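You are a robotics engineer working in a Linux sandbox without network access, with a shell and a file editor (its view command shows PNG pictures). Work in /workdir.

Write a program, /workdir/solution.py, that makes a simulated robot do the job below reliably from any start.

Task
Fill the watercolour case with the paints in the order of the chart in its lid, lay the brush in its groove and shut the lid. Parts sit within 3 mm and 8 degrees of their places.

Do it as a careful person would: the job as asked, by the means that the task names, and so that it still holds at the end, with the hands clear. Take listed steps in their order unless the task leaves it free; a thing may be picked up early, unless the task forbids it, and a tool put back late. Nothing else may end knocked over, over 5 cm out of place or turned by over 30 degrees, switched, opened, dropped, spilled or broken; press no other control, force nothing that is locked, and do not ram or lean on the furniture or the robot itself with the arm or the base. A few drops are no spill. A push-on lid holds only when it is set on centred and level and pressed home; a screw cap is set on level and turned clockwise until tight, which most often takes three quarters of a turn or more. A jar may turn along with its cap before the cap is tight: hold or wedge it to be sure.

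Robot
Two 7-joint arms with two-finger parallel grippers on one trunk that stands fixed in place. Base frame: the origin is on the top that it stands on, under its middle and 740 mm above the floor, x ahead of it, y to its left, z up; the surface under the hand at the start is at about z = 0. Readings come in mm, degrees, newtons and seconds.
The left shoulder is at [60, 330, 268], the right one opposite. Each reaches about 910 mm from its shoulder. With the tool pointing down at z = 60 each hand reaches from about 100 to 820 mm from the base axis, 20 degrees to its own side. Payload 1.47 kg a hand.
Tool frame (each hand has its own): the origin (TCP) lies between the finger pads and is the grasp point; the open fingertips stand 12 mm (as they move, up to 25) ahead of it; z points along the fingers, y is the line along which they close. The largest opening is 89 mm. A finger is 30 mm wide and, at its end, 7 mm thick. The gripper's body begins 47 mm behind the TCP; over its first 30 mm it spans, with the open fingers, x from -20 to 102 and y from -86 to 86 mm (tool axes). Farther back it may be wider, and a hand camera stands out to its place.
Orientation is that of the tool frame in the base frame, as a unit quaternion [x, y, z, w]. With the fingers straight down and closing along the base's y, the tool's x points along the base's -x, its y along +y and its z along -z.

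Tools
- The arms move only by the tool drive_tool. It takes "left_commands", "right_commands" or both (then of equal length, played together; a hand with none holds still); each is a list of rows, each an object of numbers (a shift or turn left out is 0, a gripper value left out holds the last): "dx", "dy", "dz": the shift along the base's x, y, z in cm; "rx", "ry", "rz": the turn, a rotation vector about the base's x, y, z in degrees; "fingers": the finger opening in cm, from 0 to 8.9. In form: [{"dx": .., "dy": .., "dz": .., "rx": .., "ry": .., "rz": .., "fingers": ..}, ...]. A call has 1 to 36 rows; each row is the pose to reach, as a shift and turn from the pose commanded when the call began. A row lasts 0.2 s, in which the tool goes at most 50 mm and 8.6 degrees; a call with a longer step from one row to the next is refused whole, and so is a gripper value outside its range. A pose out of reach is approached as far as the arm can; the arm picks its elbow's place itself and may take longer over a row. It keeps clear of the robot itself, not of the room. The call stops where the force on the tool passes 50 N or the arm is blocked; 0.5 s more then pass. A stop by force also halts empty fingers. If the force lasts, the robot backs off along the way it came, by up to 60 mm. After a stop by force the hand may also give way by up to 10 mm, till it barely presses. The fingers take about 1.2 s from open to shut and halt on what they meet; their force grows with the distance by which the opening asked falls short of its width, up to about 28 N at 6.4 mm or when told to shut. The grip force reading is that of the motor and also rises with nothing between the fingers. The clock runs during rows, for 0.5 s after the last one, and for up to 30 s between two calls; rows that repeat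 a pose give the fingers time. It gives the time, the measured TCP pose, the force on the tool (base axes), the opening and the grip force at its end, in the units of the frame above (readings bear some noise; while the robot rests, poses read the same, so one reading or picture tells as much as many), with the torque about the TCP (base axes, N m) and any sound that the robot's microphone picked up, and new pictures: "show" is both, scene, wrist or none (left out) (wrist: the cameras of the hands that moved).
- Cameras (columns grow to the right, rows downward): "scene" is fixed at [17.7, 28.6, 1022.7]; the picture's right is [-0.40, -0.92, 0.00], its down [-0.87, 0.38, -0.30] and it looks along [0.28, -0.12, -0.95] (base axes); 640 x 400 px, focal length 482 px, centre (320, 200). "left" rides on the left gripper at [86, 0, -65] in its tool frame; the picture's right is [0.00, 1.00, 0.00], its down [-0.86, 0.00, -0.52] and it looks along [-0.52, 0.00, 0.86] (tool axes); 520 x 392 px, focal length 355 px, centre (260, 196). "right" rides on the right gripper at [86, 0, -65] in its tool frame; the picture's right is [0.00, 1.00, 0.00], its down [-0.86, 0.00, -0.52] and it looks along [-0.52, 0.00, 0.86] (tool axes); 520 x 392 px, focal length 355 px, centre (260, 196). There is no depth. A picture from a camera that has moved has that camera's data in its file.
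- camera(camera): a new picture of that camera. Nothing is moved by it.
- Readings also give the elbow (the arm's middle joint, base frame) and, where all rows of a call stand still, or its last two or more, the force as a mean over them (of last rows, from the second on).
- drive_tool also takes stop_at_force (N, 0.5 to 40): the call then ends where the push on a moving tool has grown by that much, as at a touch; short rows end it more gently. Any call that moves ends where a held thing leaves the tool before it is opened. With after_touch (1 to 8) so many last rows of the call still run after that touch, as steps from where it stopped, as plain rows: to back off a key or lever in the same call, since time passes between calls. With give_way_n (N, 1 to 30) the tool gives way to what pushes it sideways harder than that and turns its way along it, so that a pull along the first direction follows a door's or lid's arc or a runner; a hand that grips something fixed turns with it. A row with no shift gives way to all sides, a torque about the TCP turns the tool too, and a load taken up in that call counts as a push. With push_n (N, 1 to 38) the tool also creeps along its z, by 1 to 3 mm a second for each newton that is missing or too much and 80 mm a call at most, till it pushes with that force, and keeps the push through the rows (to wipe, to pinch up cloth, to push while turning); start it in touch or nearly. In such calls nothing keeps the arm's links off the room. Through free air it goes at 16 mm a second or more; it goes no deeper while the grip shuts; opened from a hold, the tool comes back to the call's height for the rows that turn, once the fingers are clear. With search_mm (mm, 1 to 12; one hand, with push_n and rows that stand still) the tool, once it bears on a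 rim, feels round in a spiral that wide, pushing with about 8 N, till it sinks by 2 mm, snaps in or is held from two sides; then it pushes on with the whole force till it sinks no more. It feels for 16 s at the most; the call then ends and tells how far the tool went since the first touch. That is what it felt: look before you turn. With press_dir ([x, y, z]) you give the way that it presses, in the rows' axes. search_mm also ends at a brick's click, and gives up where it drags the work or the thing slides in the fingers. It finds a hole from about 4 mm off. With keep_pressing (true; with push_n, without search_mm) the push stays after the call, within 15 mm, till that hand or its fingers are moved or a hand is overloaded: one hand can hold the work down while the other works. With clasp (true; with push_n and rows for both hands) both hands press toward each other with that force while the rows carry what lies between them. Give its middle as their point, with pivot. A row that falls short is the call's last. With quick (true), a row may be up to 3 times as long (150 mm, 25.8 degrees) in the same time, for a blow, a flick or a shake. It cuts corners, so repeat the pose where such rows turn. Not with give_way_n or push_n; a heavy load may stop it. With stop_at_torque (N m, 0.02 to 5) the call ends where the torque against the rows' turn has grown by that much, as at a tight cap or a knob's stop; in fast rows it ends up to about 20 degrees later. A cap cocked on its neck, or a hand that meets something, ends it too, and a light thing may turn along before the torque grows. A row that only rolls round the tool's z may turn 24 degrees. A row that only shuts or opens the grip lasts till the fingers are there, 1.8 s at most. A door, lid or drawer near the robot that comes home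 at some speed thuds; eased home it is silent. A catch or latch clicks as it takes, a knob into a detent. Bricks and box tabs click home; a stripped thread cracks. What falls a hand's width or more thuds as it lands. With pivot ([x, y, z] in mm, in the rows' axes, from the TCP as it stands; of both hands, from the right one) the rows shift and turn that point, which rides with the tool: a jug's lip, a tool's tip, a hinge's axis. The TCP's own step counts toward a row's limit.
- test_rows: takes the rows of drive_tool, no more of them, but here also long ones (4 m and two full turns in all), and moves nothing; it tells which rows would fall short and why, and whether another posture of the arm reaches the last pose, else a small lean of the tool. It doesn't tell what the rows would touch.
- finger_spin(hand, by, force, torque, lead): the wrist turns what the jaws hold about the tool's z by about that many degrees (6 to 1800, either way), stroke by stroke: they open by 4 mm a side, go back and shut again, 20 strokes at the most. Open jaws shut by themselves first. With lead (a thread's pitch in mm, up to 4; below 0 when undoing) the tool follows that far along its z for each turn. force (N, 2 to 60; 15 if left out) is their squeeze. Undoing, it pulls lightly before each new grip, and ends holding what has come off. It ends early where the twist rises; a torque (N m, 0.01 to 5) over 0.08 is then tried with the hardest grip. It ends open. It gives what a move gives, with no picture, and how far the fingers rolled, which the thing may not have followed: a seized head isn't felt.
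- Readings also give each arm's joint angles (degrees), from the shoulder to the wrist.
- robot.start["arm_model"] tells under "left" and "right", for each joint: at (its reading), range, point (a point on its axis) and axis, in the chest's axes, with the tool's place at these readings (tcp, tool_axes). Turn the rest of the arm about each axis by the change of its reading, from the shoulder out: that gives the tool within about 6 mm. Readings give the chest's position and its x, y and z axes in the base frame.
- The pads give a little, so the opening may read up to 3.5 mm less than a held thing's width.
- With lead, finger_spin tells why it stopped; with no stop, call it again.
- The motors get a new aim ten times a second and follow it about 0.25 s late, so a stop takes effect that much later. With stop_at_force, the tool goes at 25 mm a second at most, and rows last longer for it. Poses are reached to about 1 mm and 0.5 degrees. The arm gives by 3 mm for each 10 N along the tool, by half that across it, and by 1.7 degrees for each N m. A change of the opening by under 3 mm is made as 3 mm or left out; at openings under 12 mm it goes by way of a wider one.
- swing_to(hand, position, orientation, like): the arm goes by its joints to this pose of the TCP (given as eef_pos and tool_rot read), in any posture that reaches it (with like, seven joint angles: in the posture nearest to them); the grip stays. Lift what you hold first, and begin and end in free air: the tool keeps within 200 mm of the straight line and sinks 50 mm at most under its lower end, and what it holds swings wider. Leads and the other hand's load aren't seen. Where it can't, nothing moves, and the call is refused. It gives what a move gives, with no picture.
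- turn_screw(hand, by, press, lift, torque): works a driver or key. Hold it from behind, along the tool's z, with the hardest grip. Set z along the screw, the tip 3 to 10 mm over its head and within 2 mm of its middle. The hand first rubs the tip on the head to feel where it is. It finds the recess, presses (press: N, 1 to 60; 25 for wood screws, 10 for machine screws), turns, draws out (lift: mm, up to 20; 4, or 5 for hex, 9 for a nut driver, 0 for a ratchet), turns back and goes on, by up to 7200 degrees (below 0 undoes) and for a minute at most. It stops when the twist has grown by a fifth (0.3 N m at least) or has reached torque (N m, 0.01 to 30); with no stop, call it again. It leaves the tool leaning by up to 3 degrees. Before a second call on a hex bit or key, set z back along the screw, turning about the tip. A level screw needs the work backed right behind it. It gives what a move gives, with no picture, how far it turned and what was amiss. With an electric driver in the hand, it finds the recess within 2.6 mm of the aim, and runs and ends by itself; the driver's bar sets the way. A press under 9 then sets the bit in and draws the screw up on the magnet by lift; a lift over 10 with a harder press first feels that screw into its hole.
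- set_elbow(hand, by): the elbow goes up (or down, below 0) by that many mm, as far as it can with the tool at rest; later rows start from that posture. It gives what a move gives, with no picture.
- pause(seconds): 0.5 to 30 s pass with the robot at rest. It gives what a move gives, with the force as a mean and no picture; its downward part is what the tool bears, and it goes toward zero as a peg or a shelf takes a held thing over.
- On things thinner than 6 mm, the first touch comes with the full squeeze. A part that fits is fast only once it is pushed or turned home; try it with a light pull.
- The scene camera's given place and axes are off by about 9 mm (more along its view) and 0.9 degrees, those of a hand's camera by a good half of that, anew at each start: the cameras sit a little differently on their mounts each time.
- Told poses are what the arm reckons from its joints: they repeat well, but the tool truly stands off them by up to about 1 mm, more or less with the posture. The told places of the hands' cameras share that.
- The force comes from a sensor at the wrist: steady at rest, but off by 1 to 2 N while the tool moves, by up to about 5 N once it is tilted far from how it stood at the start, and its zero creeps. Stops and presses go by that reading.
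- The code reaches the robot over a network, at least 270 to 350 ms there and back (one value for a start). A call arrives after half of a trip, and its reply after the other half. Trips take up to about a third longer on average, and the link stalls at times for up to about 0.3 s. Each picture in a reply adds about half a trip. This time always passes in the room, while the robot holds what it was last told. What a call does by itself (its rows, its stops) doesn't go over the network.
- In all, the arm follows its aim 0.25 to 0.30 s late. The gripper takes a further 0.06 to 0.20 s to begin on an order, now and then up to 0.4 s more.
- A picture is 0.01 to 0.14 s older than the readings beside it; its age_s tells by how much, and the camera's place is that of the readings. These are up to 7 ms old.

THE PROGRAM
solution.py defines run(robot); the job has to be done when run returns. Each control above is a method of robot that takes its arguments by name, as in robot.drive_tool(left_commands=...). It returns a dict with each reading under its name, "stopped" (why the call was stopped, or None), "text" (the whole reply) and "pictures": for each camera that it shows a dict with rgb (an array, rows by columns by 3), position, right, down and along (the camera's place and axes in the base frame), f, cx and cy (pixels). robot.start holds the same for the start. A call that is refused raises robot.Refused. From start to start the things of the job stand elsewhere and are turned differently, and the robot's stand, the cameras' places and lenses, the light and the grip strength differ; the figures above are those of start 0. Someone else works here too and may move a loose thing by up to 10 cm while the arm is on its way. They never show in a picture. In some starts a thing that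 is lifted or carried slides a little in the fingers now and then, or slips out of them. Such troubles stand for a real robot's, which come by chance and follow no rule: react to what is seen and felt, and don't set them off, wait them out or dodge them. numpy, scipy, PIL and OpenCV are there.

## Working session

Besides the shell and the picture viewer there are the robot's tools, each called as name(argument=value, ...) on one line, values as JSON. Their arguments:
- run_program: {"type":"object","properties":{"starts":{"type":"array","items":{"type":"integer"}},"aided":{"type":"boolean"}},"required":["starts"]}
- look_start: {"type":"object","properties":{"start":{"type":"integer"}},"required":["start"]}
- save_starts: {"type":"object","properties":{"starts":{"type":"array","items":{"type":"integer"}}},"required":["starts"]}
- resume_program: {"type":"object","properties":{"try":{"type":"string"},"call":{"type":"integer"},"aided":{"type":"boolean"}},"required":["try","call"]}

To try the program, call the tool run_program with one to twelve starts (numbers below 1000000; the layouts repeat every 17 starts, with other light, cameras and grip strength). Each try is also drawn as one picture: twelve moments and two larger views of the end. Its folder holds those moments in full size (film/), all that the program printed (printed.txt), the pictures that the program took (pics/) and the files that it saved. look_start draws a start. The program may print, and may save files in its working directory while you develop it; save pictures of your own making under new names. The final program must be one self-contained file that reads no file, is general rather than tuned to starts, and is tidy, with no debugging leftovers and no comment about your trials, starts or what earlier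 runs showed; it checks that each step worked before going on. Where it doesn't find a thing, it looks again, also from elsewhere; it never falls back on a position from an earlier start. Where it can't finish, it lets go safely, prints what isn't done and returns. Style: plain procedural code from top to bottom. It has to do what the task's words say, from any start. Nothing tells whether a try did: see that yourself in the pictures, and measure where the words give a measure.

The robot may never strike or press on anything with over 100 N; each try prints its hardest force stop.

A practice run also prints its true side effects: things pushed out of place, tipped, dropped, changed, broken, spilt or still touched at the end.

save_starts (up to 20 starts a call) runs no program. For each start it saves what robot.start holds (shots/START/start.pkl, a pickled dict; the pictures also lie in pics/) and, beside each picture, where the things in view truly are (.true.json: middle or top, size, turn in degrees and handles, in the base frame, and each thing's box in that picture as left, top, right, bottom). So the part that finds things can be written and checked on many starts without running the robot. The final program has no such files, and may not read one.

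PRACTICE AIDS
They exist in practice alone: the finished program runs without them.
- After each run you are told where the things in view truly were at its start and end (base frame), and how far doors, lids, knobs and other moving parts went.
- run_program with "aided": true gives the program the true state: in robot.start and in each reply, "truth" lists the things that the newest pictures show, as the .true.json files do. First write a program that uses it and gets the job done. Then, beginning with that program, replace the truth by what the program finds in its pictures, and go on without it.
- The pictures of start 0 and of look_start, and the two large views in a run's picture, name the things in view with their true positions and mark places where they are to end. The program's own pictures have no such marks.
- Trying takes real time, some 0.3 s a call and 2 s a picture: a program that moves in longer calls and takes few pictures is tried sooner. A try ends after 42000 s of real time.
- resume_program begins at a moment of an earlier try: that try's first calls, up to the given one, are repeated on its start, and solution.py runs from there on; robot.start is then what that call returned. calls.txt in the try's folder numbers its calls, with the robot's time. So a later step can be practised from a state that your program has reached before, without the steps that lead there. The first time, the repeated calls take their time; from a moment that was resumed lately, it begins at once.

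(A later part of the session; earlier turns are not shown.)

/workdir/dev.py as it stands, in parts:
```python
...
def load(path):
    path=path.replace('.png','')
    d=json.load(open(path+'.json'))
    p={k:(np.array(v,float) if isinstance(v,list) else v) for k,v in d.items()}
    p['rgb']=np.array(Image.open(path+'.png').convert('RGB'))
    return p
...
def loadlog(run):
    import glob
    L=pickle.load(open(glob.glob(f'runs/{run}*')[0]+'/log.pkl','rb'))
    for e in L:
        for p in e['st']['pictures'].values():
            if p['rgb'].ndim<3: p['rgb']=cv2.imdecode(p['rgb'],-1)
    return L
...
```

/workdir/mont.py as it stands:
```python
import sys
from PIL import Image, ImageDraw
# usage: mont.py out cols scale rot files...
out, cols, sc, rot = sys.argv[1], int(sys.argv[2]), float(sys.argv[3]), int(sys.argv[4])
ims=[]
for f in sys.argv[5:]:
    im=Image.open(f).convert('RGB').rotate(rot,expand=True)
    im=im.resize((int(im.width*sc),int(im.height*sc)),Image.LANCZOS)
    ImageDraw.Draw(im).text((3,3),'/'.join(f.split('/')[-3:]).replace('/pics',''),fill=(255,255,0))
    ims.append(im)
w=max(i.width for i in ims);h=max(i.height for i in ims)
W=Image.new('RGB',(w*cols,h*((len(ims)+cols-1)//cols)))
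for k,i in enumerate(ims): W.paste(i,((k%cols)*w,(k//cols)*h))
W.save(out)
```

View /workdir/runs/006_start13/film.png

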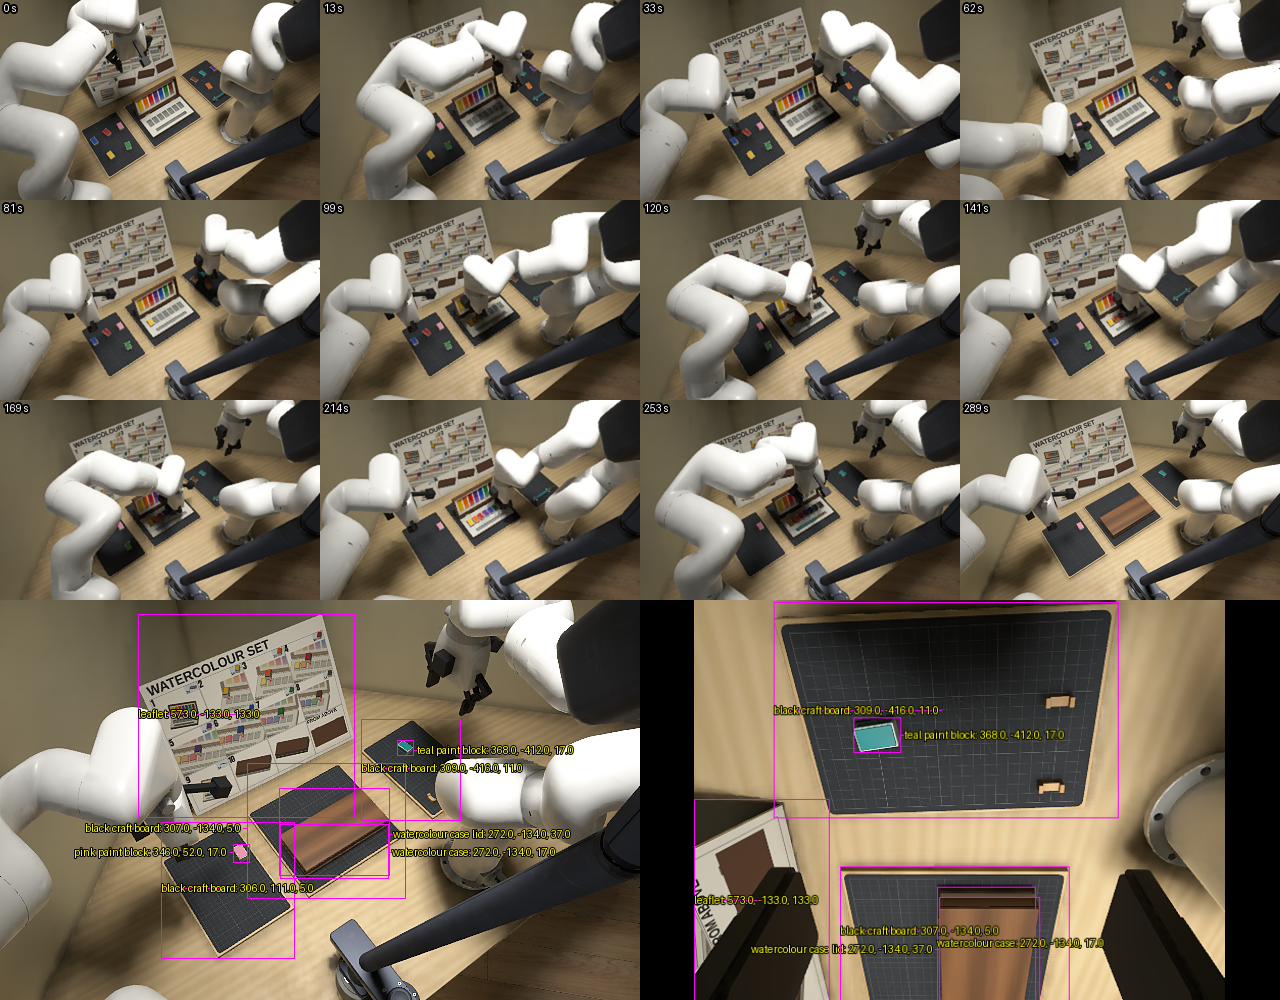

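View /workdir/runs/006_start15/film.png

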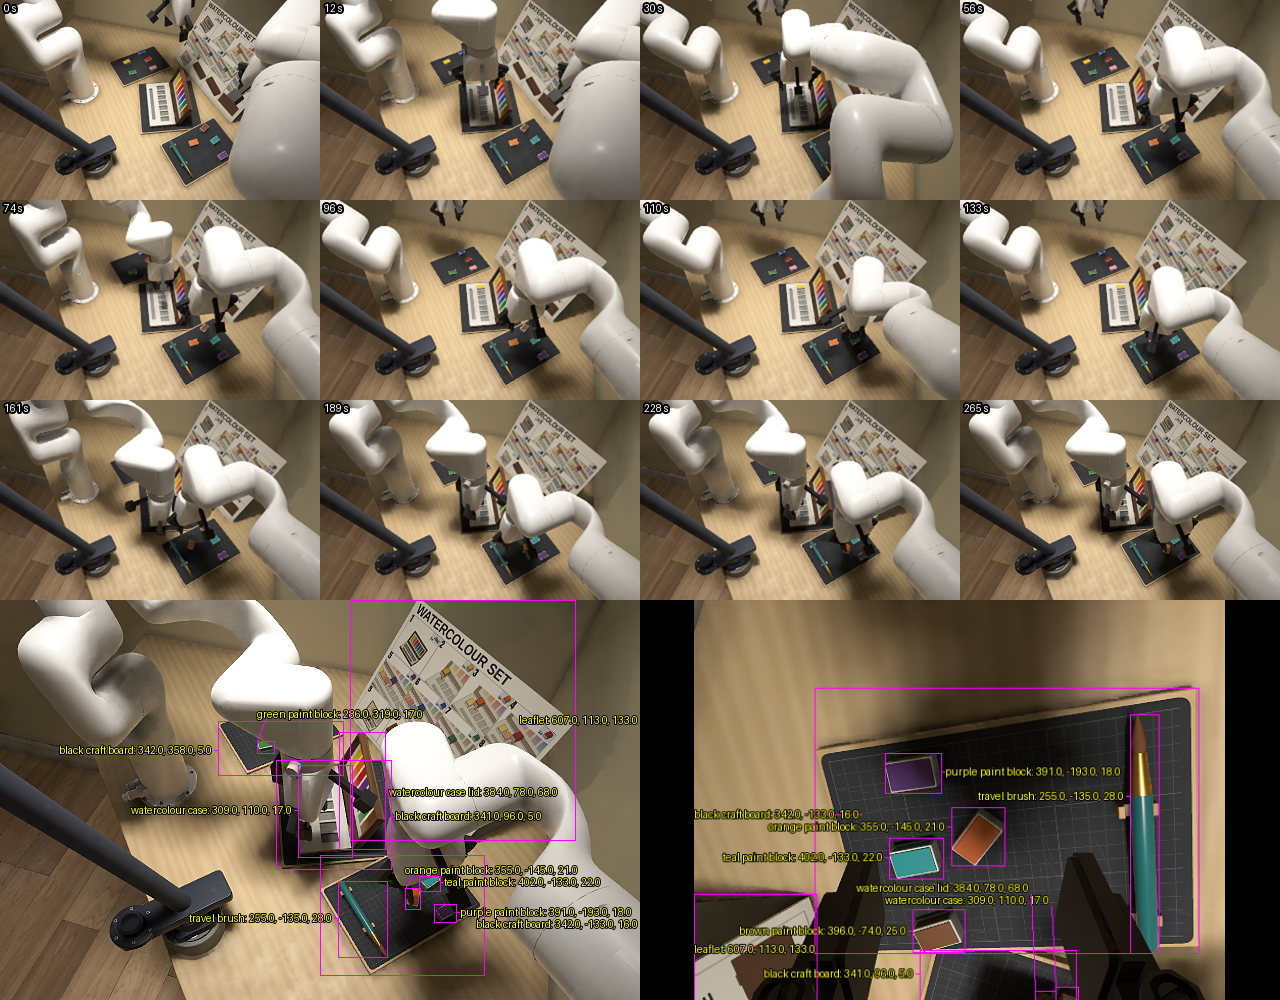

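```bash
cd /workdir; grep -v " pic \|case fit\|STOPPED stopped in row .* the force on the tool changed" runs/006_start13/log.txt | cut -c1-230 | head -130; python3 - <<'E'
from dev import *
for run in ('006_start15','006_start13'):
  L=loadlog(run); print(run)
  for e in L[:(24 if run=='006_start15' else 99)]:
    s=e['st']; h=list(s['pictures'])[0]
    for h in ([h] if h!='scene' else ['left','right']):
      print(e['n'],h, s[h+'_eef_pos'], s[h+'_joint angles'], s[h+'_elbow'])
E
```

```text
   0.0    ! call 1 camera ['taken']
   0.0 scene case 0.86 [ 280. -126.   25.]
   3.4 hand case 0.88 [ 272. -134.   25.]
  14.9 calibrated left [ 272.16 -134.57   25.  ] -90.07 [ 86.78  -1.38 -67.08] [0.96 0.99 0.97 0.96]
  19.3    ! call 8 drive_tool ["right hand out of reach, approached as far as the arm can: row 12 (row 12: the arm would meet the robot's body; short by 4.0 mm and 0.0 degrees)"]
  35.4 calibrated right [ 272.36 -134.84   25.  ] -90.45 [ 82.79   0.05 -65.31] [0.98 0.99 0.98 0.99]
  35.4 chart [[0.99 0.95 0.8  0.42 0.13 0.15 0.44]
 [0.81 0.45 0.13 0.21 0.32 0.51 0.27]
 [0.   0.04 0.13 0.61 0.75 0.23 0.13]]
  43.5 survey [(array([353., 111.,  14.]), array([0.85, 0.24, 0.24], dtype=float32)), (array([257., 146.,  15.]), array([0.98, 0.84, 0.36], dtype=float32)), (array([348., 171.,  14.]), array([0.24, 0.33, 0.59], dtype=float32)), (a
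 [[4.8 1.4 7.3 4.5 4.3]
 [2.4 3.3 6.7 4.1 4.8]
 [0.8 4.5 6.  4.4 4.9]
 [6.6 7.  2.7 4.  3.8]
 [7.6 7.7 1.4 5.7 3.9]
 [7.  6.  4.6 6.3 2.5]
 [3.4 4.  5.  4.4 3.9]] None
  52.3 survey [(array([353., 111.,  14.]), array([0.85, 0.24, 0.24], dtype=float32)), (array([257., 146.,  15.]), array([0.98, 0.84, 0.36], dtype=float32)), (array([348., 171.,  14.]), array([0.24, 0.33, 0.59], dtype=float32)), (a
 [[4.8 1.4 7.3 4.5 4.3 3.  7.2 3.3 5.7]
 [2.4 3.3 6.7 4.1 4.8 1.1 7.3 2.6 4.7]
 [0.8 4.5 6.  4.4 4.9 2.  6.9 2.6 4. ]
 [6.6 7.  2.7 4.  3.8 6.4 5.2 4.7 1.5]
 [7.6 7.7 1.4 5.7 3.9 7.1 4.1 5.7 3.4]
 [7.  6.  4.6 6.3 2.5 6.2 3.4 4.2 4.5]
 [3.4 4.  5.  4.4 3.9 2.4 5.7 0.8 3.4]] [ 223.48 -419.58   23.95]
  59.1 seen 0 [256.58 145.44  18.06] [-0.01  0.    1.  ] [0.98 0.81 0.25] [1.  3.3 4.9 7.6 8.2 6.5 4.2] 46.46
  61.0 pick fit [256.77 145.6   17.38] 96.06 [-0.02 -0.01  1.  ] 0.99 0.58
  63.9 pick left 0.30
  68.9 grip [-0.24 -0.16 24.14] [-0.04  0.26  0.09] 1.00 76
  72.8 INSERT [ 0.21 -0.03 -0.79] [0.2 0.4 0.3]
  75.5 sits 0 [ 0.99 -0.07  0.02] [-0.06 -0.25 -0.16] 1.00 0.96
  80.9 seen 1 [ 292.37 -387.12   17.5 ] [-0.01  0.    1.  ] [0.84 0.34 0.05] [3.6 0.8 2.6 7.8 8.6 7.5 3.3] 58.55
  80.9 seen 1 [ 361.71 -354.99   14.69] [0. 0. 1.] [0.52 0.35 0.24] [3.2 2.6 2.5 4.6 5.6 4.2 0.9] 26.85
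  82.8 pick fit [ 292.71 -386.95   16.67] 79.90 [-0.01  0.    1.  ] 0.86 0.61
  85.7 pick left 0.60
  92.2 grip [-0.14  0.13 24.3 ] [-0.   -0.19  0.02] 1.00 76
  95.9 INSERT [ 0.58 -0.28 -0.38] [-0.8  0.5  0.7]
  98.8 sits 1 [1.23 0.04 0.03] [-0.01 -0.43 -0.15] 1.00 0.94
 105.2 seen 2 [351.48 110.5   17.63] [-0.  0.  1.] [0.87 0.34 0.35] [4.3 2.2 1.3 5.8 6.7 6.2 3.2] 51.32
 107.1 pick fit [351.82 110.64  17.21] 104.28 [-0.01 -0.    1.  ] 0.97 0.71
 109.9 pick left 0.19
 116.2 grip [-0.56 -0.19 23.93] [-0.   -0.21  0.01] 0.97 74
 120.1 INSERT [ 0.13  0.23 -0.55] [-0.1  0.4  0.6]
 122.9 sits 2 [1.01 0.04 0.03] [-0.   -0.33  0.12] 1.00 0.64
 128.7 seen 3 [ 361.24 -475.02   16.92] [-0. -0.  1.] [0.34 0.15 0.4 ] [7.2 5.6 4.6 1.6 3.9 5.  3.9] 26.58
 130.5 pick fit [ 361.61 -475.03   16.79] 88.82 [-0.01 -0.01  1.  ] 0.97 0.32
 133.4 pick left 0.53
 140.6 grip [ 0.27  0.13 24.08] [-0.03 -0.09  0.06] 1.00 76
 144.2 INSERT [ 0.05  0.11 -0.69] [-0.1  0.1  0.1]
 147.1 sits 3 [0.68 0.16 0.01] [ 0.02 -0.34 -0.04] 1.00 1.40
 153.2 seen 4 [346.1  170.25  17.82] [-0.01 -0.    1.  ] [0.26 0.39 0.78] [7.6 7.2 6.7 3.4 0.9 5.5 5.9] 42.34
 155.1 pick fit [346.31 170.25  17.89] 95.37 [-0.01 -0.    1.  ] 0.96 0.57
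 158.0 pick left 0.31
 164.8 grip [-0.32 -0.16 24.57] [-0.04 -0.13  0.1 ] 1.00 76
 168.8 INSERT [ 0.21 -0.33 -0.73] [0.1 0.2 0.7]
 171.7 sits 4 [ 0.7  -0.05  0.02] [-0.05 -0.31 -0.14] 1.00 1.18
 175.4 seen 5 [251.23  70.39  17.95] [-0. -0.  1.] [0.34 0.62 0.41] [5.  5.5 5.3 4.6 4.5 1.3 4. ] 25.92
 177.3 pick fit [251.31  70.39  17.63] 77.97 [-0.02 -0.01  1.  ] 1.00 0.37
 180.5 pick left 0.72
 186.1 grip [-0.25 -0.17 24.93] [ 0.    0.36 -0.02] 1.00 76
 190.1 INSERT [ 0.2  -0.   -0.43] [ 0.1 -0.3  0.8]
 193.1 sits 5 [0.37 0.   0.03] [-0.07 -0.34 -0.28] 1.00 1.11
 199.8 seen 6 [ 361.1  -355.47   17.3 ] [-0.01 -0.    1.  ] [0.4  0.23 0.08] [4.4 3.1 3.1 5.7 7.  5.1 0.8] 28.71
 201.6 pick fit [ 361.24 -355.11   15.81] 105.39 [-0.02 -0.01  1.  ] 1.00 0.19
 204.5 pick left 0.51
 210.3 grip [ 0.37  0.13 22.89] [-0.01  0.45  0.03] 1.00 76
 214.1 INSERT [-0.07 -0.11 -0.21] [-0.2 -0.2  0.7]
 217.3 sits 6 [ 0.2  -0.05  0.01] [ 0.01 -0.24 -0.21] 1.00 0.54
 223.1 brush fit [ 223.48 -420.86   23.95] -88.74 0.26 0.77 175
 226.7 brush left 0.48
 232.1 brush grip [12.32  0.33 22.81] [-0.   -2.14  0.26] 0.49 56
 232.1 brush grip [13.35  0.28 24.55] [-0.02  2.99  0.26] 0.57 65
 235.9 brush in 0.93
 244.5 view case 0.77 [ 272. -134.   25.]
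 244.5 brush sits [-0.81 -0.07 -0.03] [0.   0.02 0.3 ] 0.98
 253.4 view case 0.78 [ 272. -134.   25.]
 258.3 view case 0.82 [ 272. -134.   25.]
 258.3 sits 0 [ 0.4  -0.26 -1.06] [-0.31 -1.34  0.44] 1.00 0.92
 258.3 sits 1 [ 0.65 -0.18 -1.32] [-0.74 -1.88  0.05] 1.00 0.61
 258.3 sits 2 [ 0.49 -0.18 -1.19] [-1.15 -1.24  0.1 ] 1.00 0.64
 258.3 sits 3 [ 0.29  0.03 -1.31] [-0.99 -2.18  0.01] 0.99 1.33
 258.3 sits 4 [-0.02 -0.05 -1.3 ] [ 0.73  0.35 -0.36] 1.00 1.20
 258.3 sits 5 [-0.82 -0.11 -1.06] [-0.52  3.59 -0.31] 1.00 1.55
 258.3 sits 6 [-0.81 -0.32 -0.77] [-1.87  3.56 -0.43] 1.00 0.82
 258.3 brush sits [-0.53  0.02  0.  ] [0.   0.85 0.3 ] 0.91
 261.2 test_rows every row is in reach
 272.8 arc True [-1.5  0.2  0.2]
 272.8    ! call 114 drive_tool ['heard: thud']
 283.1 lid top -7.00 [-0.3  0.7  0.4]
006_start15
1 left [419.6, 196.6, 282.4] [72.0, -26.6, -43.2, 125.9, -18.5, 74.8, -143.1] [63.9, 433.1, 547.1]
1 right [424.7, -183.5, 303.5] [65.8, -21.7, -37.1, 121.3, -13.2, 76.7, -146.2] [60.0, -406.1, 555.9]
2 left [253.6, 124.1, 302.1] [75.9, -35.8, -26.7, 132.2, -5.6, 87.8, -124.6] [49.9, 465.1, 533.1]
3 left [256.2, 134.4, 199.9] [70.6, -41.3, -23.1, 154.2, -16.4, 65.9, -120.4] [26.9, 485.0, 520.0]
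4 left [293.3, 118.3, 199.8] [78.3, -20.1, -40.8, 136.2, 0.2, 74.6, -139.1] [81.0, 399.0, 556.9]
5 left [274.2, 50.2, 220.1] [65.6, -22.7, -11.9, 140.1, -5.2, 62.3, -56.8] [43.1, 394.0, 557.9]
6 left [285.0, 100.2, 160.2] [61.6, -25.0, -15.7, 152.0, -8.4, 52.6, -61.5] [36.0, 405.1, 554.9]
8 right [254.5, 134.0, 199.9] [79.7, 8.1, -13.1, 112.1, 2.1, 60.0, -114.3] [88.1, -242.0, 551.0]
9 right [292.1, 118.1, 199.3] [71.4, 17.4, -18.3, 99.9, 21.8, 76.9, -134.3] [118.9, -207.1, 533.0]
10 right [272.7, 50.2, 220.6] [125.9, -13.0, -61.6, 124.5, -12.7, 62.3, -175.3] [121.9, -337.1, 559.0]
11 right [284.1, 99.7, 159.8] [173.8, -23.0, -105.8, 118.9, -26.3, 57.4, -164.6] [191.9, -294.1, 532.0]
13 left [323.9, 366.6, 217.5] [60.5, -54.4, -51.9, 141.9, -34.2, 91.8, -149.6] [-12.1, 541.0, 465.0]
15 right [323.4, -142.9, 217.1] [103.7, -45.6, -59.8, 135.4, -28.5, 80.8, -117.1] [148.8, -505.0, 491.9]
16 right [283.4, 111.6, 217.0] [174.5, -28.9, -104.2, 105.4, -17.4, 72.3, -104.3] [216.8, -294.1, 517.9]
18 left [288.6, 434.0, 123.8] [18.7, -50.3, -46.4, 165.1, -39.5, 61.2, -78.3] [-120.1, 431.2, 483.0]
19 left [291.5, 393.6, 73.2] [23.7, -41.1, -50.0, 171.1, -43.0, 46.9, -70.0] [-76.8, 434.0, 511.0]
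23 left [349.5, 178.6, 69.3] [67.6, -12.1, -42.0, 156.9, -16.4, 33.4, -73.4] [84.2, 365.0, 563.1]
27 left [351.0, 177.9, 95.9] [65.5, -17.8, -40.0, 155.6, -17.8, 39.4, -73.2] [69.1, 391.1, 558.9]
29 right [326.4, -105.1, 192.7] [116.5, -51.0, -62.6, 138.8, -45.4, 78.6, -172.6] [197.1, -499.1, 471.0]
31 left [251.9, -31.0, 126.5] [68.5, -2.9, -6.4, 138.4, -0.7, 44.5, -38.7] [78.9, 297.0, 562.8]
33 right [321.1, -119.9, 195.0] [115.3, -55.0, -60.6, 140.5, -47.5, 82.4, -174.7] [198.0, -514.1, 456.8]
35 left [300.4, 4.9, 148.6] [47.3, -6.1, 6.1, 137.7, 0.9, 48.5, 24.7] [69.9, 310.7, 565.0]
37 right [369.2, -115.2, 127.0] [110.9, -32.5, -73.9, 142.4, -39.8, 54.7, -102.8] [159.0, -448.0, 523.1]
38 right [327.4, -102.9, 78.7] [116.7, -28.4, -79.3, 149.7, -42.4, 44.5, -96.4] [165.1, -423.8, 529.9]
42 right [331.5, -149.9, 170.5] [105.5, -45.5, -67.1, 139.4, -33.2, 74.7, -117.7] [159.0, -505.0, 488.0]
006_start13
1 left [387.7, -56.6, 299.7] [42.7, 5.4, 7.4, 98.7, -0.7, 75.9, -129.7] [114.0, 271.1, 554.9]
1 right [185.8, -710.4, 277.4] [-73.2, -14.8, 1.4, 124.2, 0.4, 70.6, 108.1] [54.0, -306.1, 565.1]
2 left [225.6, -126.0, 302.1] [49.6, 5.2, 16.1, 98.5, 9.5, 81.6, -116.0] [98.8, 261.8, 555.0]
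3 left [212.4, -132.6, 200.4] [53.3, 5.0, 19.0, 116.0, -2.0, 59.1, -106.7] [90.9, 259.9, 556.3]
4 left [253.2, -133.3, 200.3] [44.9, 15.3, 16.5, 103.1, 13.9, 72.3, -124.2] [139.0, 230.0, 537.0]
5 left [261.4, -203.6, 219.7] [63.7, 19.7, 6.7, 93.0, -2.5, 67.3, -19.8] [120.0, 195.0, 526.0]
6 left [252.4, -153.5, 159.8] [61.9, 13.5, 6.9, 111.8, -2.0, 54.6, -21.0] [110.8, 222.0, 540.9]
8 right [201.4, -368.5, 230.9] [-51.3, -81.7, 20.3, 162.8, 20.2, 97.6, 134.6] [-102.0, -97.9, 359.0]
11 right [212.2, -135.5, 200.7] [-29.9, -93.1, 49.8, 152.3, 54.7, 110.2, 172.4] [-175.0, -148.1, 286.1]
12 right [252.7, -134.7, 199.8] [-48.7, -68.2, 60.7, 137.7, 49.4, 111.2, 166.2] [-78.9, -103.0, 400.9]
13 right [262.0, -205.0, 220.1] [-20.5, -65.2, 38.3, 154.6, 34.6, 86.0, 84.9] [-162.1, -211.9, 428.1]
14 right [251.9, -154.5, 159.9] [-16.4, -64.5, 52.6, 158.4, 47.2, 78.7, 90.9] [-169.1, -219.0, 422.9]
16 left [288.0, 119.7, 217.5] [74.1, -27.4, -32.4, 139.8, -6.1, 72.7, -131.8] [60.9, 429.2, 549.0]
18 right [287.7, -389.1, 217.7] [-66.8, -53.8, 43.2, 147.9, 25.5, 87.5, 136.1] [8.8, -118.9, 471.8]
20 left [252.9, 185.8, 124.2] [44.2, -40.7, -8.4, 169.1, -7.0, 51.8, -42.2] [-44.0, 441.1, 524.1]
21 left [256.5, 145.3, 74.0] [48.3, -22.8, -5.9, 168.0, -4.1, 34.8, -37.6] [21.0, 382.0, 558.0]
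25 left [283.6, -57.4, 69.8] [56.2, 11.0, 3.9, 132.4, -1.8, 37.3, -29.0] [116.9, 239.0, 545.9]
29 left [283.0, -56.4, 95.9] [55.5, 7.2, 4.6, 132.2, -1.1, 40.7, -29.1] [107.0, 255.0, 552.0]
31 right [300.5, -347.3, 123.3] [-34.3, -46.2, 33.7, 167.9, 28.7, 56.7, 73.7] [-72.9, -204.0, 502.0]
32 right [292.5, -386.8, 73.6] [-39.5, -34.6, 33.3, 172.5, 28.4, 41.1, 66.9] [-21.9, -225.2, 534.2]
36 right [283.3, -82.4, 69.8] [-15.2, -19.3, 67.5, 155.1, 31.0, 36.3, 115.6] [-2.8, -263.1, 551.1]
40 right [283.3, -83.4, 95.9] [-10.9, -25.0, 61.5, 153.4, 32.2, 43.9, 114.0] [-30.9, -266.1, 543.9]
42 left [342.4, 149.6, 123.4] [41.9, -16.8, -9.3, 152.7, -4.4, 44.1, -39.9] [40.1, 360.1, 563.9]
43 left [351.8, 110.2, 73.4] [44.3, -3.1, -7.2, 149.7, -1.4, 33.7, -37.8] [89.9, 310.0, 563.0]
47 left [282.4, -109.4, 68.9] [57.5, 18.1, 5.9, 122.2, -3.6, 40.4, -24.5] [131.1, 207.9, 529.8]
51 left [282.6, -108.8, 96.1] [56.3, 14.5, 6.9, 122.4, -2.3, 42.9, -25.2] [123.1, 223.9, 539.0]
53 right [363.2, -434.9, 122.0] [-24.7, -19.7, 6.0, 155.6, 2.5, 44.0, 70.4] [17.2, -304.0, 562.0]
54 right [360.7, -475.1, 72.7] [-28.0, -8.8, 2.4, 156.0, 0.2, 32.8, 65.6] [67.0, -330.9, 565.9]
58 right [282.8, -134.3, 69.9] [4.6, -20.0, 40.9, 162.8, 24.5, 34.4, 113.2] [-5.0, -301.0, 556.9]
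62 right [282.7, -134.0, 96.6] [5.4, -26.0, 39.5, 161.0, 24.1, 42.2, 114.1] [-35.0, -304.9, 549.0]
64 left [343.6, 210.5, 123.0] [37.7, -23.2, -15.5, 157.7, -8.7, 45.3, -55.0] [14.1, 383.0, 556.9]
65 left [346.0, 169.8, 73.8] [41.9, -10.2, -13.3, 156.9, -4.5, 33.3, -52.0] [67.1, 339.9, 564.9]
69 left [283.0, -161.2, 69.7] [60.7, 25.3, 5.3, 111.0, -3.6, 44.4, -22.0] [140.0, 176.9, 509.9]
73 left [283.3, -160.0, 96.7] [59.9, 22.1, 6.2, 111.0, -3.3, 46.9, -22.3] [134.9, 189.9, 520.1]
74 left [259.6, 110.0, 124.8] [49.9, -25.3, -2.5, 159.5, -0.8, 45.9, -53.8] [12.1, 391.2, 555.0]
75 left [251.5, 70.4, 74.3] [52.5, -11.3, 1.0, 158.2, 1.0, 33.0, -49.3] [56.0, 334.0, 566.1]
79 left [284.0, -186.1, 69.9] [61.8, 29.3, 5.3, 104.5, -3.6, 47.1, -21.1] [145.1, 161.0, 497.9]
83 left [282.9, -186.0, 97.6] [61.5, 26.3, 5.9, 104.2, -3.8, 49.9, -20.8] [140.0, 172.1, 508.0]
85 right [351.9, -315.8, 122.4] [-3.1, -26.3, 6.2, 160.7, 3.9, 45.6, 74.4] [-23.0, -320.1, 553.9]
86 right [361.3, -355.9, 73.0] [-7.0, -15.1, 2.2, 162.0, 1.3, 33.1, 68.3] [35.2, -325.1, 565.0]
90 right [282.8, -212.3, 69.3] [10.4, -27.8, 21.7, 171.5, 18.4, 35.5, 104.7] [-36.0, -328.0, 550.0]
94 right [282.8, -212.2, 94.5] [10.1, -33.8, 21.2, 169.8, 17.5, 43.3, 105.5] [-63.9, -333.0, 538.9]
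95 right [188.9, -431.7, 145.4] [-24.0, -73.4, -15.6, 176.9, -15.1, 76.6, 63.6] [-188.9, -234.0, 400.1]
96 right [238.6, -416.0, 88.3] [-16.9, -50.0, -13.5, 179.6, -13.1, 50.5, 71.4] [-126.9, -285.9, 496.2]
100 right [240.9, -121.1, 69.0] [91.6, -27.8, -49.6, 165.4, -34.8, 38.7, 164.6] [103.0, -435.1, 542.9]
106 right [256.1, -134.0, 188.4] [-34.1, -61.3, 57.2, 144.6, 47.1, 95.3, 175.4] [-116.9, -157.1, 434.2]
108 left [257.1, -134.8, 188.5] [67.6, 13.0, -5.4, 106.9, 12.7, 66.5, -123.7] [109.0, 224.0, 542.0]
109 left [272.3, -149.0, 188.9] [72.3, 5.6, -8.1, 120.2, 9.0, 43.9, -31.5] [92.1, 256.0, 555.0]
118 left [244.2, -134.3, 127.5] [85.1, 13.3, -17.6, 118.5, 5.4, 49.0, -25.8] [86.2, 216.1, 541.9]
```

```bash
cd /workdir; python3 - <<'E'
import pickle,numpy as np, json
for i in range(17):
    s=pickle.load(open(f'shots/{i}/start.pkl','rb'))
    print(i, s['left_eef_pos'], s['left_joint angles'], s['left_elbow'],'|', s['right_eef_pos'], s['right_joint angles'], s['right_elbow'])
print(json.dumps(s['arm_model'],default=lambda a:np.round(a,3).tolist()))
print(s['text'][:1500])
E
python3 mont.py v/a.png 3 0.8 0 shots/{0,5,13,14,15,16}/pics/*scene.png
```

```text
0 [461.4, -37.9, 252.6] [35.2, 13.7, 8.3, 95.9, -2.1, 70.6, -136.1] [152.9, 254.9, 540.0] | [364.5, -539.1, 356.5] [-55.0, -21.7, 16.2, 116.4, 6.1, 84.7, 139.7] [36.8, -271.0, 558.9]
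1 [386.4, -62.4, 327.8] [43.8, 6.2, 6.8, 93.1, -0.7, 80.7, -129.2] [115.9, 268.0, 554.1] | [332.7, -417.9, 352.5] [-51.4, -41.1, 21.7, 128.5, 14.1, 90.5, 145.5] [-21.9, -196.1, 521.0]
2 [460.7, -40.7, 252.9] [29.3, 14.3, 15.3, 95.5, -3.9, 70.7, -134.6] [158.9, 259.1, 540.1] | [404.3, -512.0, 266.5] [-66.3, -20.4, 33.8, 127.3, 11.9, 70.4, 141.7] [62.1, -261.9, 558.0]
3 [461.3, -34.0, 227.9] [22.5, 14.5, 22.0, 100.1, -5.7, 66.2, -133.6] [164.0, 265.9, 539.8] | [440.9, -485.2, 339.2] [-78.6, -20.8, 46.9, 112.0, 15.1, 82.8, 144.4] [84.1, -254.1, 555.0]
4 [454.0, -88.3, 294.9] [40.9, 19.7, 7.4, 80.7, -2.5, 79.8, -131.8] [167.0, 227.8, 525.9] | [356.7, -452.9, 357.1] [-57.8, -34.4, 24.8, 123.3, 13.4, 88.4, 142.7] [11.0, -212.1, 537.0]
5 [455.0, -84.4, 255.7] [38.9, 19.5, 9.0, 87.5, -3.1, 73.3, -131.6] [168.9, 230.9, 526.8] | [394.7, -537.3, 322.8] [-60.2, -18.5, 24.1, 118.3, 7.6, 78.7, 141.3] [55.1, -278.0, 561.1]
6 [462.2, -25.0, 339.9] [38.2, 11.9, 3.8, 83.8, -0.7, 84.2, -138.1] [145.9, 257.9, 543.9] | [393.5, -504.2, 257.5] [-63.4, -22.6, 31.4, 130.9, 12.4, 69.2, 141.6] [51.9, -254.0, 556.0]
7 [385.3, -67.3, 337.8] [44.4, 7.0, 6.8, 90.6, -0.8, 82.4, -128.8] [118.0, 264.2, 553.1] | [417.4, -496.4, 302.8] [-63.8, -20.1, 33.3, 121.2, 11.0, 76.1, 145.1] [59.0, -264.1, 558.0]
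8 [461.8, -8.9, 323.9] [27.6, 9.6, 14.0, 89.8, -2.3, 80.9, -138.4] [142.1, 273.0, 547.9] | [411.2, -492.9, 290.2] [-64.2, -21.9, 33.6, 124.4, 12.3, 74.4, 144.1] [55.9, -256.0, 556.0]
9 [455.2, -82.6, 267.9] [41.8, 19.0, 5.5, 86.1, -1.8, 75.1, -132.6] [164.8, 230.0, 527.9] | [356.2, -532.3, 336.2] [-54.0, -24.2, 15.6, 121.7, 6.4, 81.9, 139.5] [28.0, -262.0, 555.9]
10 [462.3, -19.8, 344.5] [26.3, 11.7, 17.0, 83.9, -3.4, 84.8, -136.7] [149.9, 267.9, 545.0] | [363.4, -556.5, 290.6] [-52.0, -19.9, 13.2, 126.1, 4.6, 73.4, 139.1] [37.9, -281.9, 561.2]
11 [462.6, -15.4, 259.4] [28.0, 10.9, 13.9, 98.7, -2.7, 70.8, -137.4] [146.9, 269.1, 546.0] | [352.5, -503.1, 357.6] [-60.1, -29.2, 21.7, 120.7, 10.4, 86.7, 138.4] [27.0, -232.9, 547.9]
12 [534.3, -20.8, 264.1] [20.3, 24.2, 21.1, 80.7, -8.7, 76.7, -138.2] [207.9, 255.2, 515.1] | [363.5, -527.7, 319.3] [-60.6, -24.9, 22.2, 124.1, 9.3, 79.4, 138.0] [37.9, -250.8, 554.1]
13 [387.7, -56.6, 299.7] [42.7, 5.4, 7.4, 98.7, -0.7, 75.9, -129.7] [114.0, 271.1, 554.9] | [185.8, -710.4, 277.4] [-73.2, -14.8, 1.4, 124.2, 0.4, 70.6, 108.1] [54.0, -306.1, 565.1]
14 [462.6, -12.5, 335.7] [27.7, 10.3, 14.4, 87.0, -2.5, 82.8, -137.9] [144.9, 271.1, 546.9] | [306.6, -422.5, 257.3] [-56.6, -49.7, 26.8, 147.3, 20.4, 79.8, 137.7] [-26.9, -156.1, 492.9]
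15 [419.6, 196.6, 282.4] [72.0, -26.6, -43.2, 125.9, -18.5, 74.8, -143.1] [63.9, 433.1, 547.1] | [424.7, -183.5, 303.5] [65.8, -21.7, -37.1, 121.3, -13.2, 76.7, -146.2] [60.0, -406.1, 555.9]
16 [408.7, 217.3, 324.0] [70.6, -30.9, -40.4, 121.9, -19.7, 83.2, -143.1] [54.0, 451.0, 540.2] | [370.3, -125.5, 350.3] [57.1, -21.9, -19.0, 117.2, -7.0, 83.7, -139.8] [40.1, -392.0, 558.0]
{"left": {"at": [70.65, -30.93, -40.44, 121.88, -19.72, 83.2, -143.15], "range": [[-175.0, 175.0], [-116.0, 118.0], [-175.0, 175.0], [-3.0, 181.0], [-175.0, 175.0], [-95.0, 178.0], [-175.0, 175.0]], "point": [[60.0, 330.0, 0.0], [60.0, 330.0, 0.0], [10.1, 472.1, 251.4], [53.6, 451.1, 271.9], [348.0, 262.2, 303.0], [348.0, 262.2, 303.0], [408.7, 216.8, 205.8]], "axis": [[0.0, 0.0, -1.0], [0.9435, 0.3314, 0.0], [0.1703, -0.485, -0.8578], [0.5337, 0.7772, -0.3335], [-0.7934, 0.5966, 0.1208], [0.6012, 0.7991, 0.0016], [0.0009, -0.0027, 1.0]], "slides": [false, false, false, false, false, false, false], "tcp": [408.5, 217.2, 56.0], "tool_axes": [[-1.0, 0.0017, 0.0009], [0.0017, 1.0, 0.0027], [-0.0009, 0.0027, -1.0]]}, "right": {"at": [57.14, -21.92, -19.01, 117.21, -7.0, 83.71, -139.83], "range": [[-175.0, 175.0], [-116.0, 118.0], [-175.0, 175.0], [-3.0, 181.0], [-175.0, 175.0], [-95.0, 178.0], [-175.0, 175.0]], "point": [[60.0, -330.0, 0.0], [60.0, -330.0, 0.0], [0.6, -421.9, 271.8], [40.0, -392.5, 290.4], [312.6, -174.6, 329.1], [312.6, -174.6, 329.1], [370.6, -125.5, 232.0]], "axis": [[0.0, 0.0, 1.0], [-0.84, 0.5426, 0.0], [-0.2026, -0.3136, 0.9277], [-0.6302, 0.7668, 0.1216], [0.7592, 0.6415, -0.1103], [-0.6454, 0.7639, 0.0005], [-0.0009, -0.0001, -1.0]], "slides": [false, false, false, false, false, false, false], "tcp": [370.4, -125.5, 82.2], "tool_axes": [[-1.0, -0.0004, 0.0009], [-0.0004, 1.0,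 -0.0001], [-0.0009, -0.0001, -1.0]]}}
t: 0.0
left_eef_pos: [408.7, 217.3, 324.0]
left_tool_rot: [0.001, 1.0, 0.002, -0.001]
left_force: [0.0, 0.0, 0.0]
left_wrist_torque: [0.0, 0.0, 0.0]
left_width: 88.8
left_grip_force: 0.1
left_joint angles: [70.6, -30.9, -40.4, 121.9, -19.7, 83.2, -143.1]
left_elbow: [54.0, 451.0, 540.2]
right_eef_pos: [370.3, -125.5, 350.3]
right_tool_rot: [0.0, 1.0, 0.0, -0.001]
right_force: [0.0, 0.0, 0.0]
right_wrist_torque: [0.0, 0.0, 0.0]
right_width: 88.8
right_grip_force: 0.0
right_joint angles: [57.1, -21.9, -19.0, 117.2, -7.0, 83.7, -139.8]
right_elbow: [40.1, -392.0, 558.0]
chest position: [-0.0, -0.0, 268.0]
chest axes: [[1.0, -0.0002, 0.0], [0.0002, 1.0, 0.0], [0.0, 0.0, 1.0]]
```

View /workdir/v/a.png

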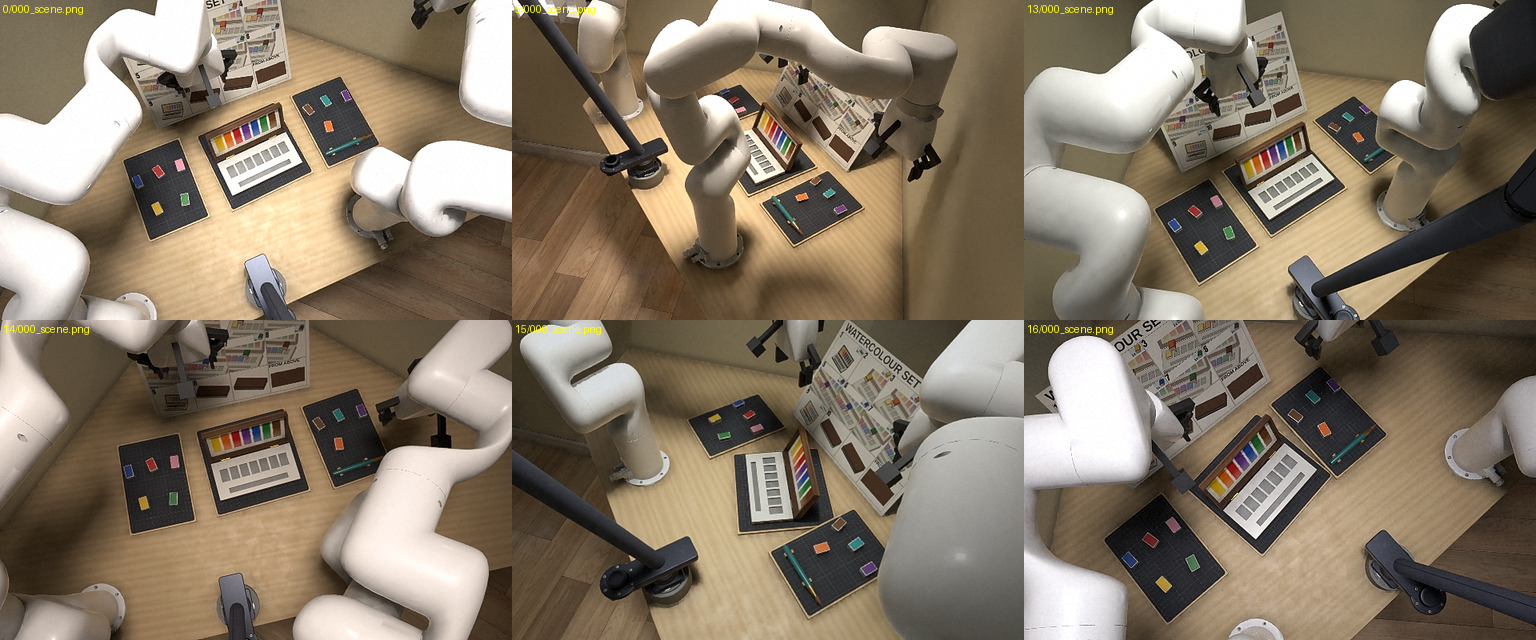

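```bash
cd /workdir; cat > solution.py <<'E'
def run(robot):
    for _ in range(10):
        robot.pause(seconds=29)
E
python3 - <<'E'
import json,glob
for i in range(17):
    T=json.load(open(glob.glob(f'/workdir/shots/{i}/pics/*scene.true.json')[0]))
    T=T if isinstance(T,list) else T.get('things',T)
    print(i,[(t['name'][-12:],t['centre'],t.get('yaw')) for t in T if t['name'] in ('watercolour case','leaflet','travel brush','purple paint block') or 'paint' not in t['name'] and 'board' not in t['name'] and 'lid' not in t['name']])
E
```

```text
0 [('rcolour case', [301.0, -115.0, 17.0], -87.0), (' paint block', [391.0, -426.0, 17.0], -92.0), ('travel brush', [255.0, -368.0, 23.0], -90.0), ('leaflet', [607.0, -99.0, 133.0], -90.0)]
1 [('rcolour case', [305.0, -115.0, 17.0], -83.0), (' paint block', [391.0, -405.0, 17.0], -93.0), ('travel brush', [256.0, -344.0, 23.0], -91.0), ('leaflet', [607.0, -99.0, 133.0], -90.0)]
2 [('rcolour case', [315.0, -112.0, 17.0], -77.0), (' paint block', [394.0, -424.0, 17.0], -93.0), ('travel brush', [258.0, -363.0, 23.0], -91.0), ('leaflet', [607.0, -99.0, 133.0], -90.0)]
3 [('rcolour case', [307.0, -99.0, 17.0], -90.0), (' paint block', [399.0, -421.0, 17.0], -90.0), ('travel brush', [261.0, -367.0, 23.0], -88.0), ('leaflet', [607.0, -99.0, 133.0], -90.0)]
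4 [('rcolour case', [307.0, -99.0, 17.0], -90.0), (' paint block', [380.0, -423.0, 17.0], -101.0), ('travel brush', [253.0, -345.0, 23.0], -98.0), ('leaflet', [607.0, -99.0, 133.0], -90.0)]
5 [('rcolour case', [303.0, -112.0, 17.0], -94.0), (' paint block', [392.0, -417.0, 17.0], -94.0), ('travel brush', [258.0, -354.0, 23.0], -92.0), ('leaflet', [607.0, -99.0, 133.0], -90.0)]
6 [('rcolour case', [307.0, -99.0, 17.0], -90.0), (' paint block', [420.0, -431.0, 17.0], -83.0), ('travel brush', [276.0, -394.0, 23.0], -81.0), ('leaflet', [607.0, -99.0, 133.0], -90.0)]
7 [('rcolour case', [297.0, -103.0, 17.0], -97.0), (' paint block', [391.0, -426.0, 17.0], -98.0), ('travel brush', [260.0, -355.0, 23.0], -95.0), ('leaflet', [607.0, -99.0, 133.0], -90.0)]
8 [('rcolour case', [300.0, -104.0, 17.0], -99.0), (' paint block', [388.0, -419.0, 17.0], -96.0), ('travel brush', [256.0, -350.0, 23.0], -94.0), ('leaflet', [607.0, -99.0, 133.0], -90.0)]
9 [('rcolour case', [301.0, -112.0, 17.0], -89.0), (' paint block', [396.0, -418.0, 17.0], -92.0), ('travel brush', [259.0, -361.0, 23.0], -89.0), ('leaflet', [607.0, -99.0, 133.0], -90.0)]
10 [('rcolour case', [309.0, -107.0, 17.0], -93.0), (' paint block', [395.0, -420.0, 17.0], -92.0), ('travel brush', [258.0, -363.0, 23.0], -89.0), ('leaflet', [607.0, -99.0, 133.0], -90.0)]
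11 [('rcolour case', [302.0, -123.0, 17.0], -83.0), (' paint block', [391.0, -405.0, 17.0], -93.0), ('travel brush', [256.0, -344.0, 23.0], -91.0), ('leaflet', [607.0, -99.0, 133.0], -90.0)]
12 [('rcolour case', [298.0, -115.0, 17.0], -88.0), (' paint block', [391.0, -405.0, 17.0], -93.0), ('travel brush', [255.0, -344.0, 23.0], -91.0), ('leaflet', [607.0, -99.0, 133.0], -90.0)]
13 [('rcolour case', [272.0, -134.0, 17.0], -90.0), (' paint block', [362.0, -474.0, 17.0], -91.0), ('travel brush', [223.0, -420.0, 23.0], -88.0), ('leaflet', [573.0, -133.0, 133.0], -92.0)]
14 [('rcolour case', [311.0, -111.0, 17.0], -87.0), (' paint block', [412.0, -421.0, 17.0], -86.0), ('travel brush', [269.0, -378.0, 23.0], -84.0), ('leaflet', [610.0, -98.0, 133.0], -89.0)]
15 [('rcolour case', [309.0, 110.0, 17.0], -113.0), (' paint block', [391.0, -193.0, 18.0], -90.0), ('travel brush', [255.0, -135.0, 28.0], -90.0), ('leaflet', [607.0, 113.0, 133.0], -90.0)]
16 [('rcolour case', [299.0, 85.0, 17.0], -82.0), (' paint block', [397.0, -198.0, 18.0], -95.0), ('travel brush', [256.0, -133.0, 27.0], -89.0), ('leaflet', [607.0, 113.0, 133.0], -90.0)]
```

run_program(starts=[13], aided=true)

```text
start 13: the program ran to its end; ended at 298 s after 10 calls; force stops 0; side effects: none; picture: runs/007_start13/film.png
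truly, at the start (base frame, mm): watercolour case middle [272.0, -134.0, 17.0], turned -90.0 degrees; yellow paint block middle [256.0, 146.0, 17.0], turned -84.0 degrees; orange paint block middle [293.0, -386.0, 17.0], turned -100.0 degrees; red paint block middle [351.0, 111.0, 17.0], turned -76.0 degrees; purple paint block middle [362.0, -474.0, 17.0], turned -91.0 degrees; blue paint block middle [346.0, 171.0, 17.0], turned -85.0 degrees; green paint block middle [251.0, 71.0, 17.0], turned -102.0 degrees; brown paint block middle [361.0, -355.0, 17.0], turned -74.0 degrees; travel brush middle [223.0, -420.0, 23.0], turned -88.0 degrees; watercolour case lid middle [353.0, -134.0, 68.0], turned to 112.0 degrees (shut 0.0, open 112.0); leaflet middle [573.0, -133.0, 133.0], turned -92.0 degrees; pink paint block middle [346.0, 52.0, 17.0], turned -93.0 degrees; black craft board middle [307.0, -134.0, 5.0], turned -90.0 degrees; black craft board middle [306.0, 111.0, 5.0], turned -90.0 degrees; black craft board middle [309.0, -416.0, 11.0], turned -87.0 degrees; teal paint block middle [368.0, -412.0, 17.0], turned -81.0 degrees
truly, at the end (base frame, mm): watercolour case middle [272.0, -134.0, 17.0], turned -90.0 degrees; yellow paint block middle [256.0, 146.0, 17.0], turned -84.0 degrees; orange paint block middle [293.0, -386.0, 17.0], turned -100.0 degrees; red paint block middle [351.0, 111.0, 17.0], turned -76.0 degrees; purple paint block middle [362.0, -474.0, 17.0], turned -91.0 degrees; blue paint block middle [346.0, 171.0, 17.0], turned -85.0 degrees; green paint block middle [251.0, 71.0, 17.0], turned -102.0 degrees; brown paint block middle [361.0, -355.0, 17.0], turned -74.0 degrees; travel brush middle [223.0, -420.0, 23.0], turned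 -88.0 degrees; watercolour case lid middle [353.0, -134.0, 68.0], turned to 112.0 degrees (shut 0.0, open 112.0); leaflet middle [573.0, -133.0, 133.0], turned -92.0 degrees; pink paint block middle [346.0, 52.0, 17.0], turned -93.0 degrees; black craft board middle [307.0, -134.0, 5.0], turned -90.0 degrees; black craft board middle [306.0, 111.0, 5.0], turned -90.0 degrees; black craft board middle [309.0, -416.0, 11.0], turned -87.0 degrees; teal paint block middle [368.0, -412.0, 17.0], turned -81.0 degrees
truly, parts that move: watercolour case lid turns from 0 (shut) to 112 (open) degrees: 112 at the start, 112 to 112 on the way, 112 at the end
```

```bash
cd /workdir; cat > solution.py <<'E'
def run(robot):
    robot.pause(seconds=1)
E
ls runs/006_start13/film | head -20; python3 mont.py v/a.png 3 0.8 0 $(ls runs/006_start13/film/* | head -12)
```

```text
00_0s.png
01_13s.png
02_33s.png
03_62s.png
04_81s.png
05_99s.png
06_120s.png
07_141s.png
08_169s.png
09_214s.png
10_253s.png
11_289s.png
```

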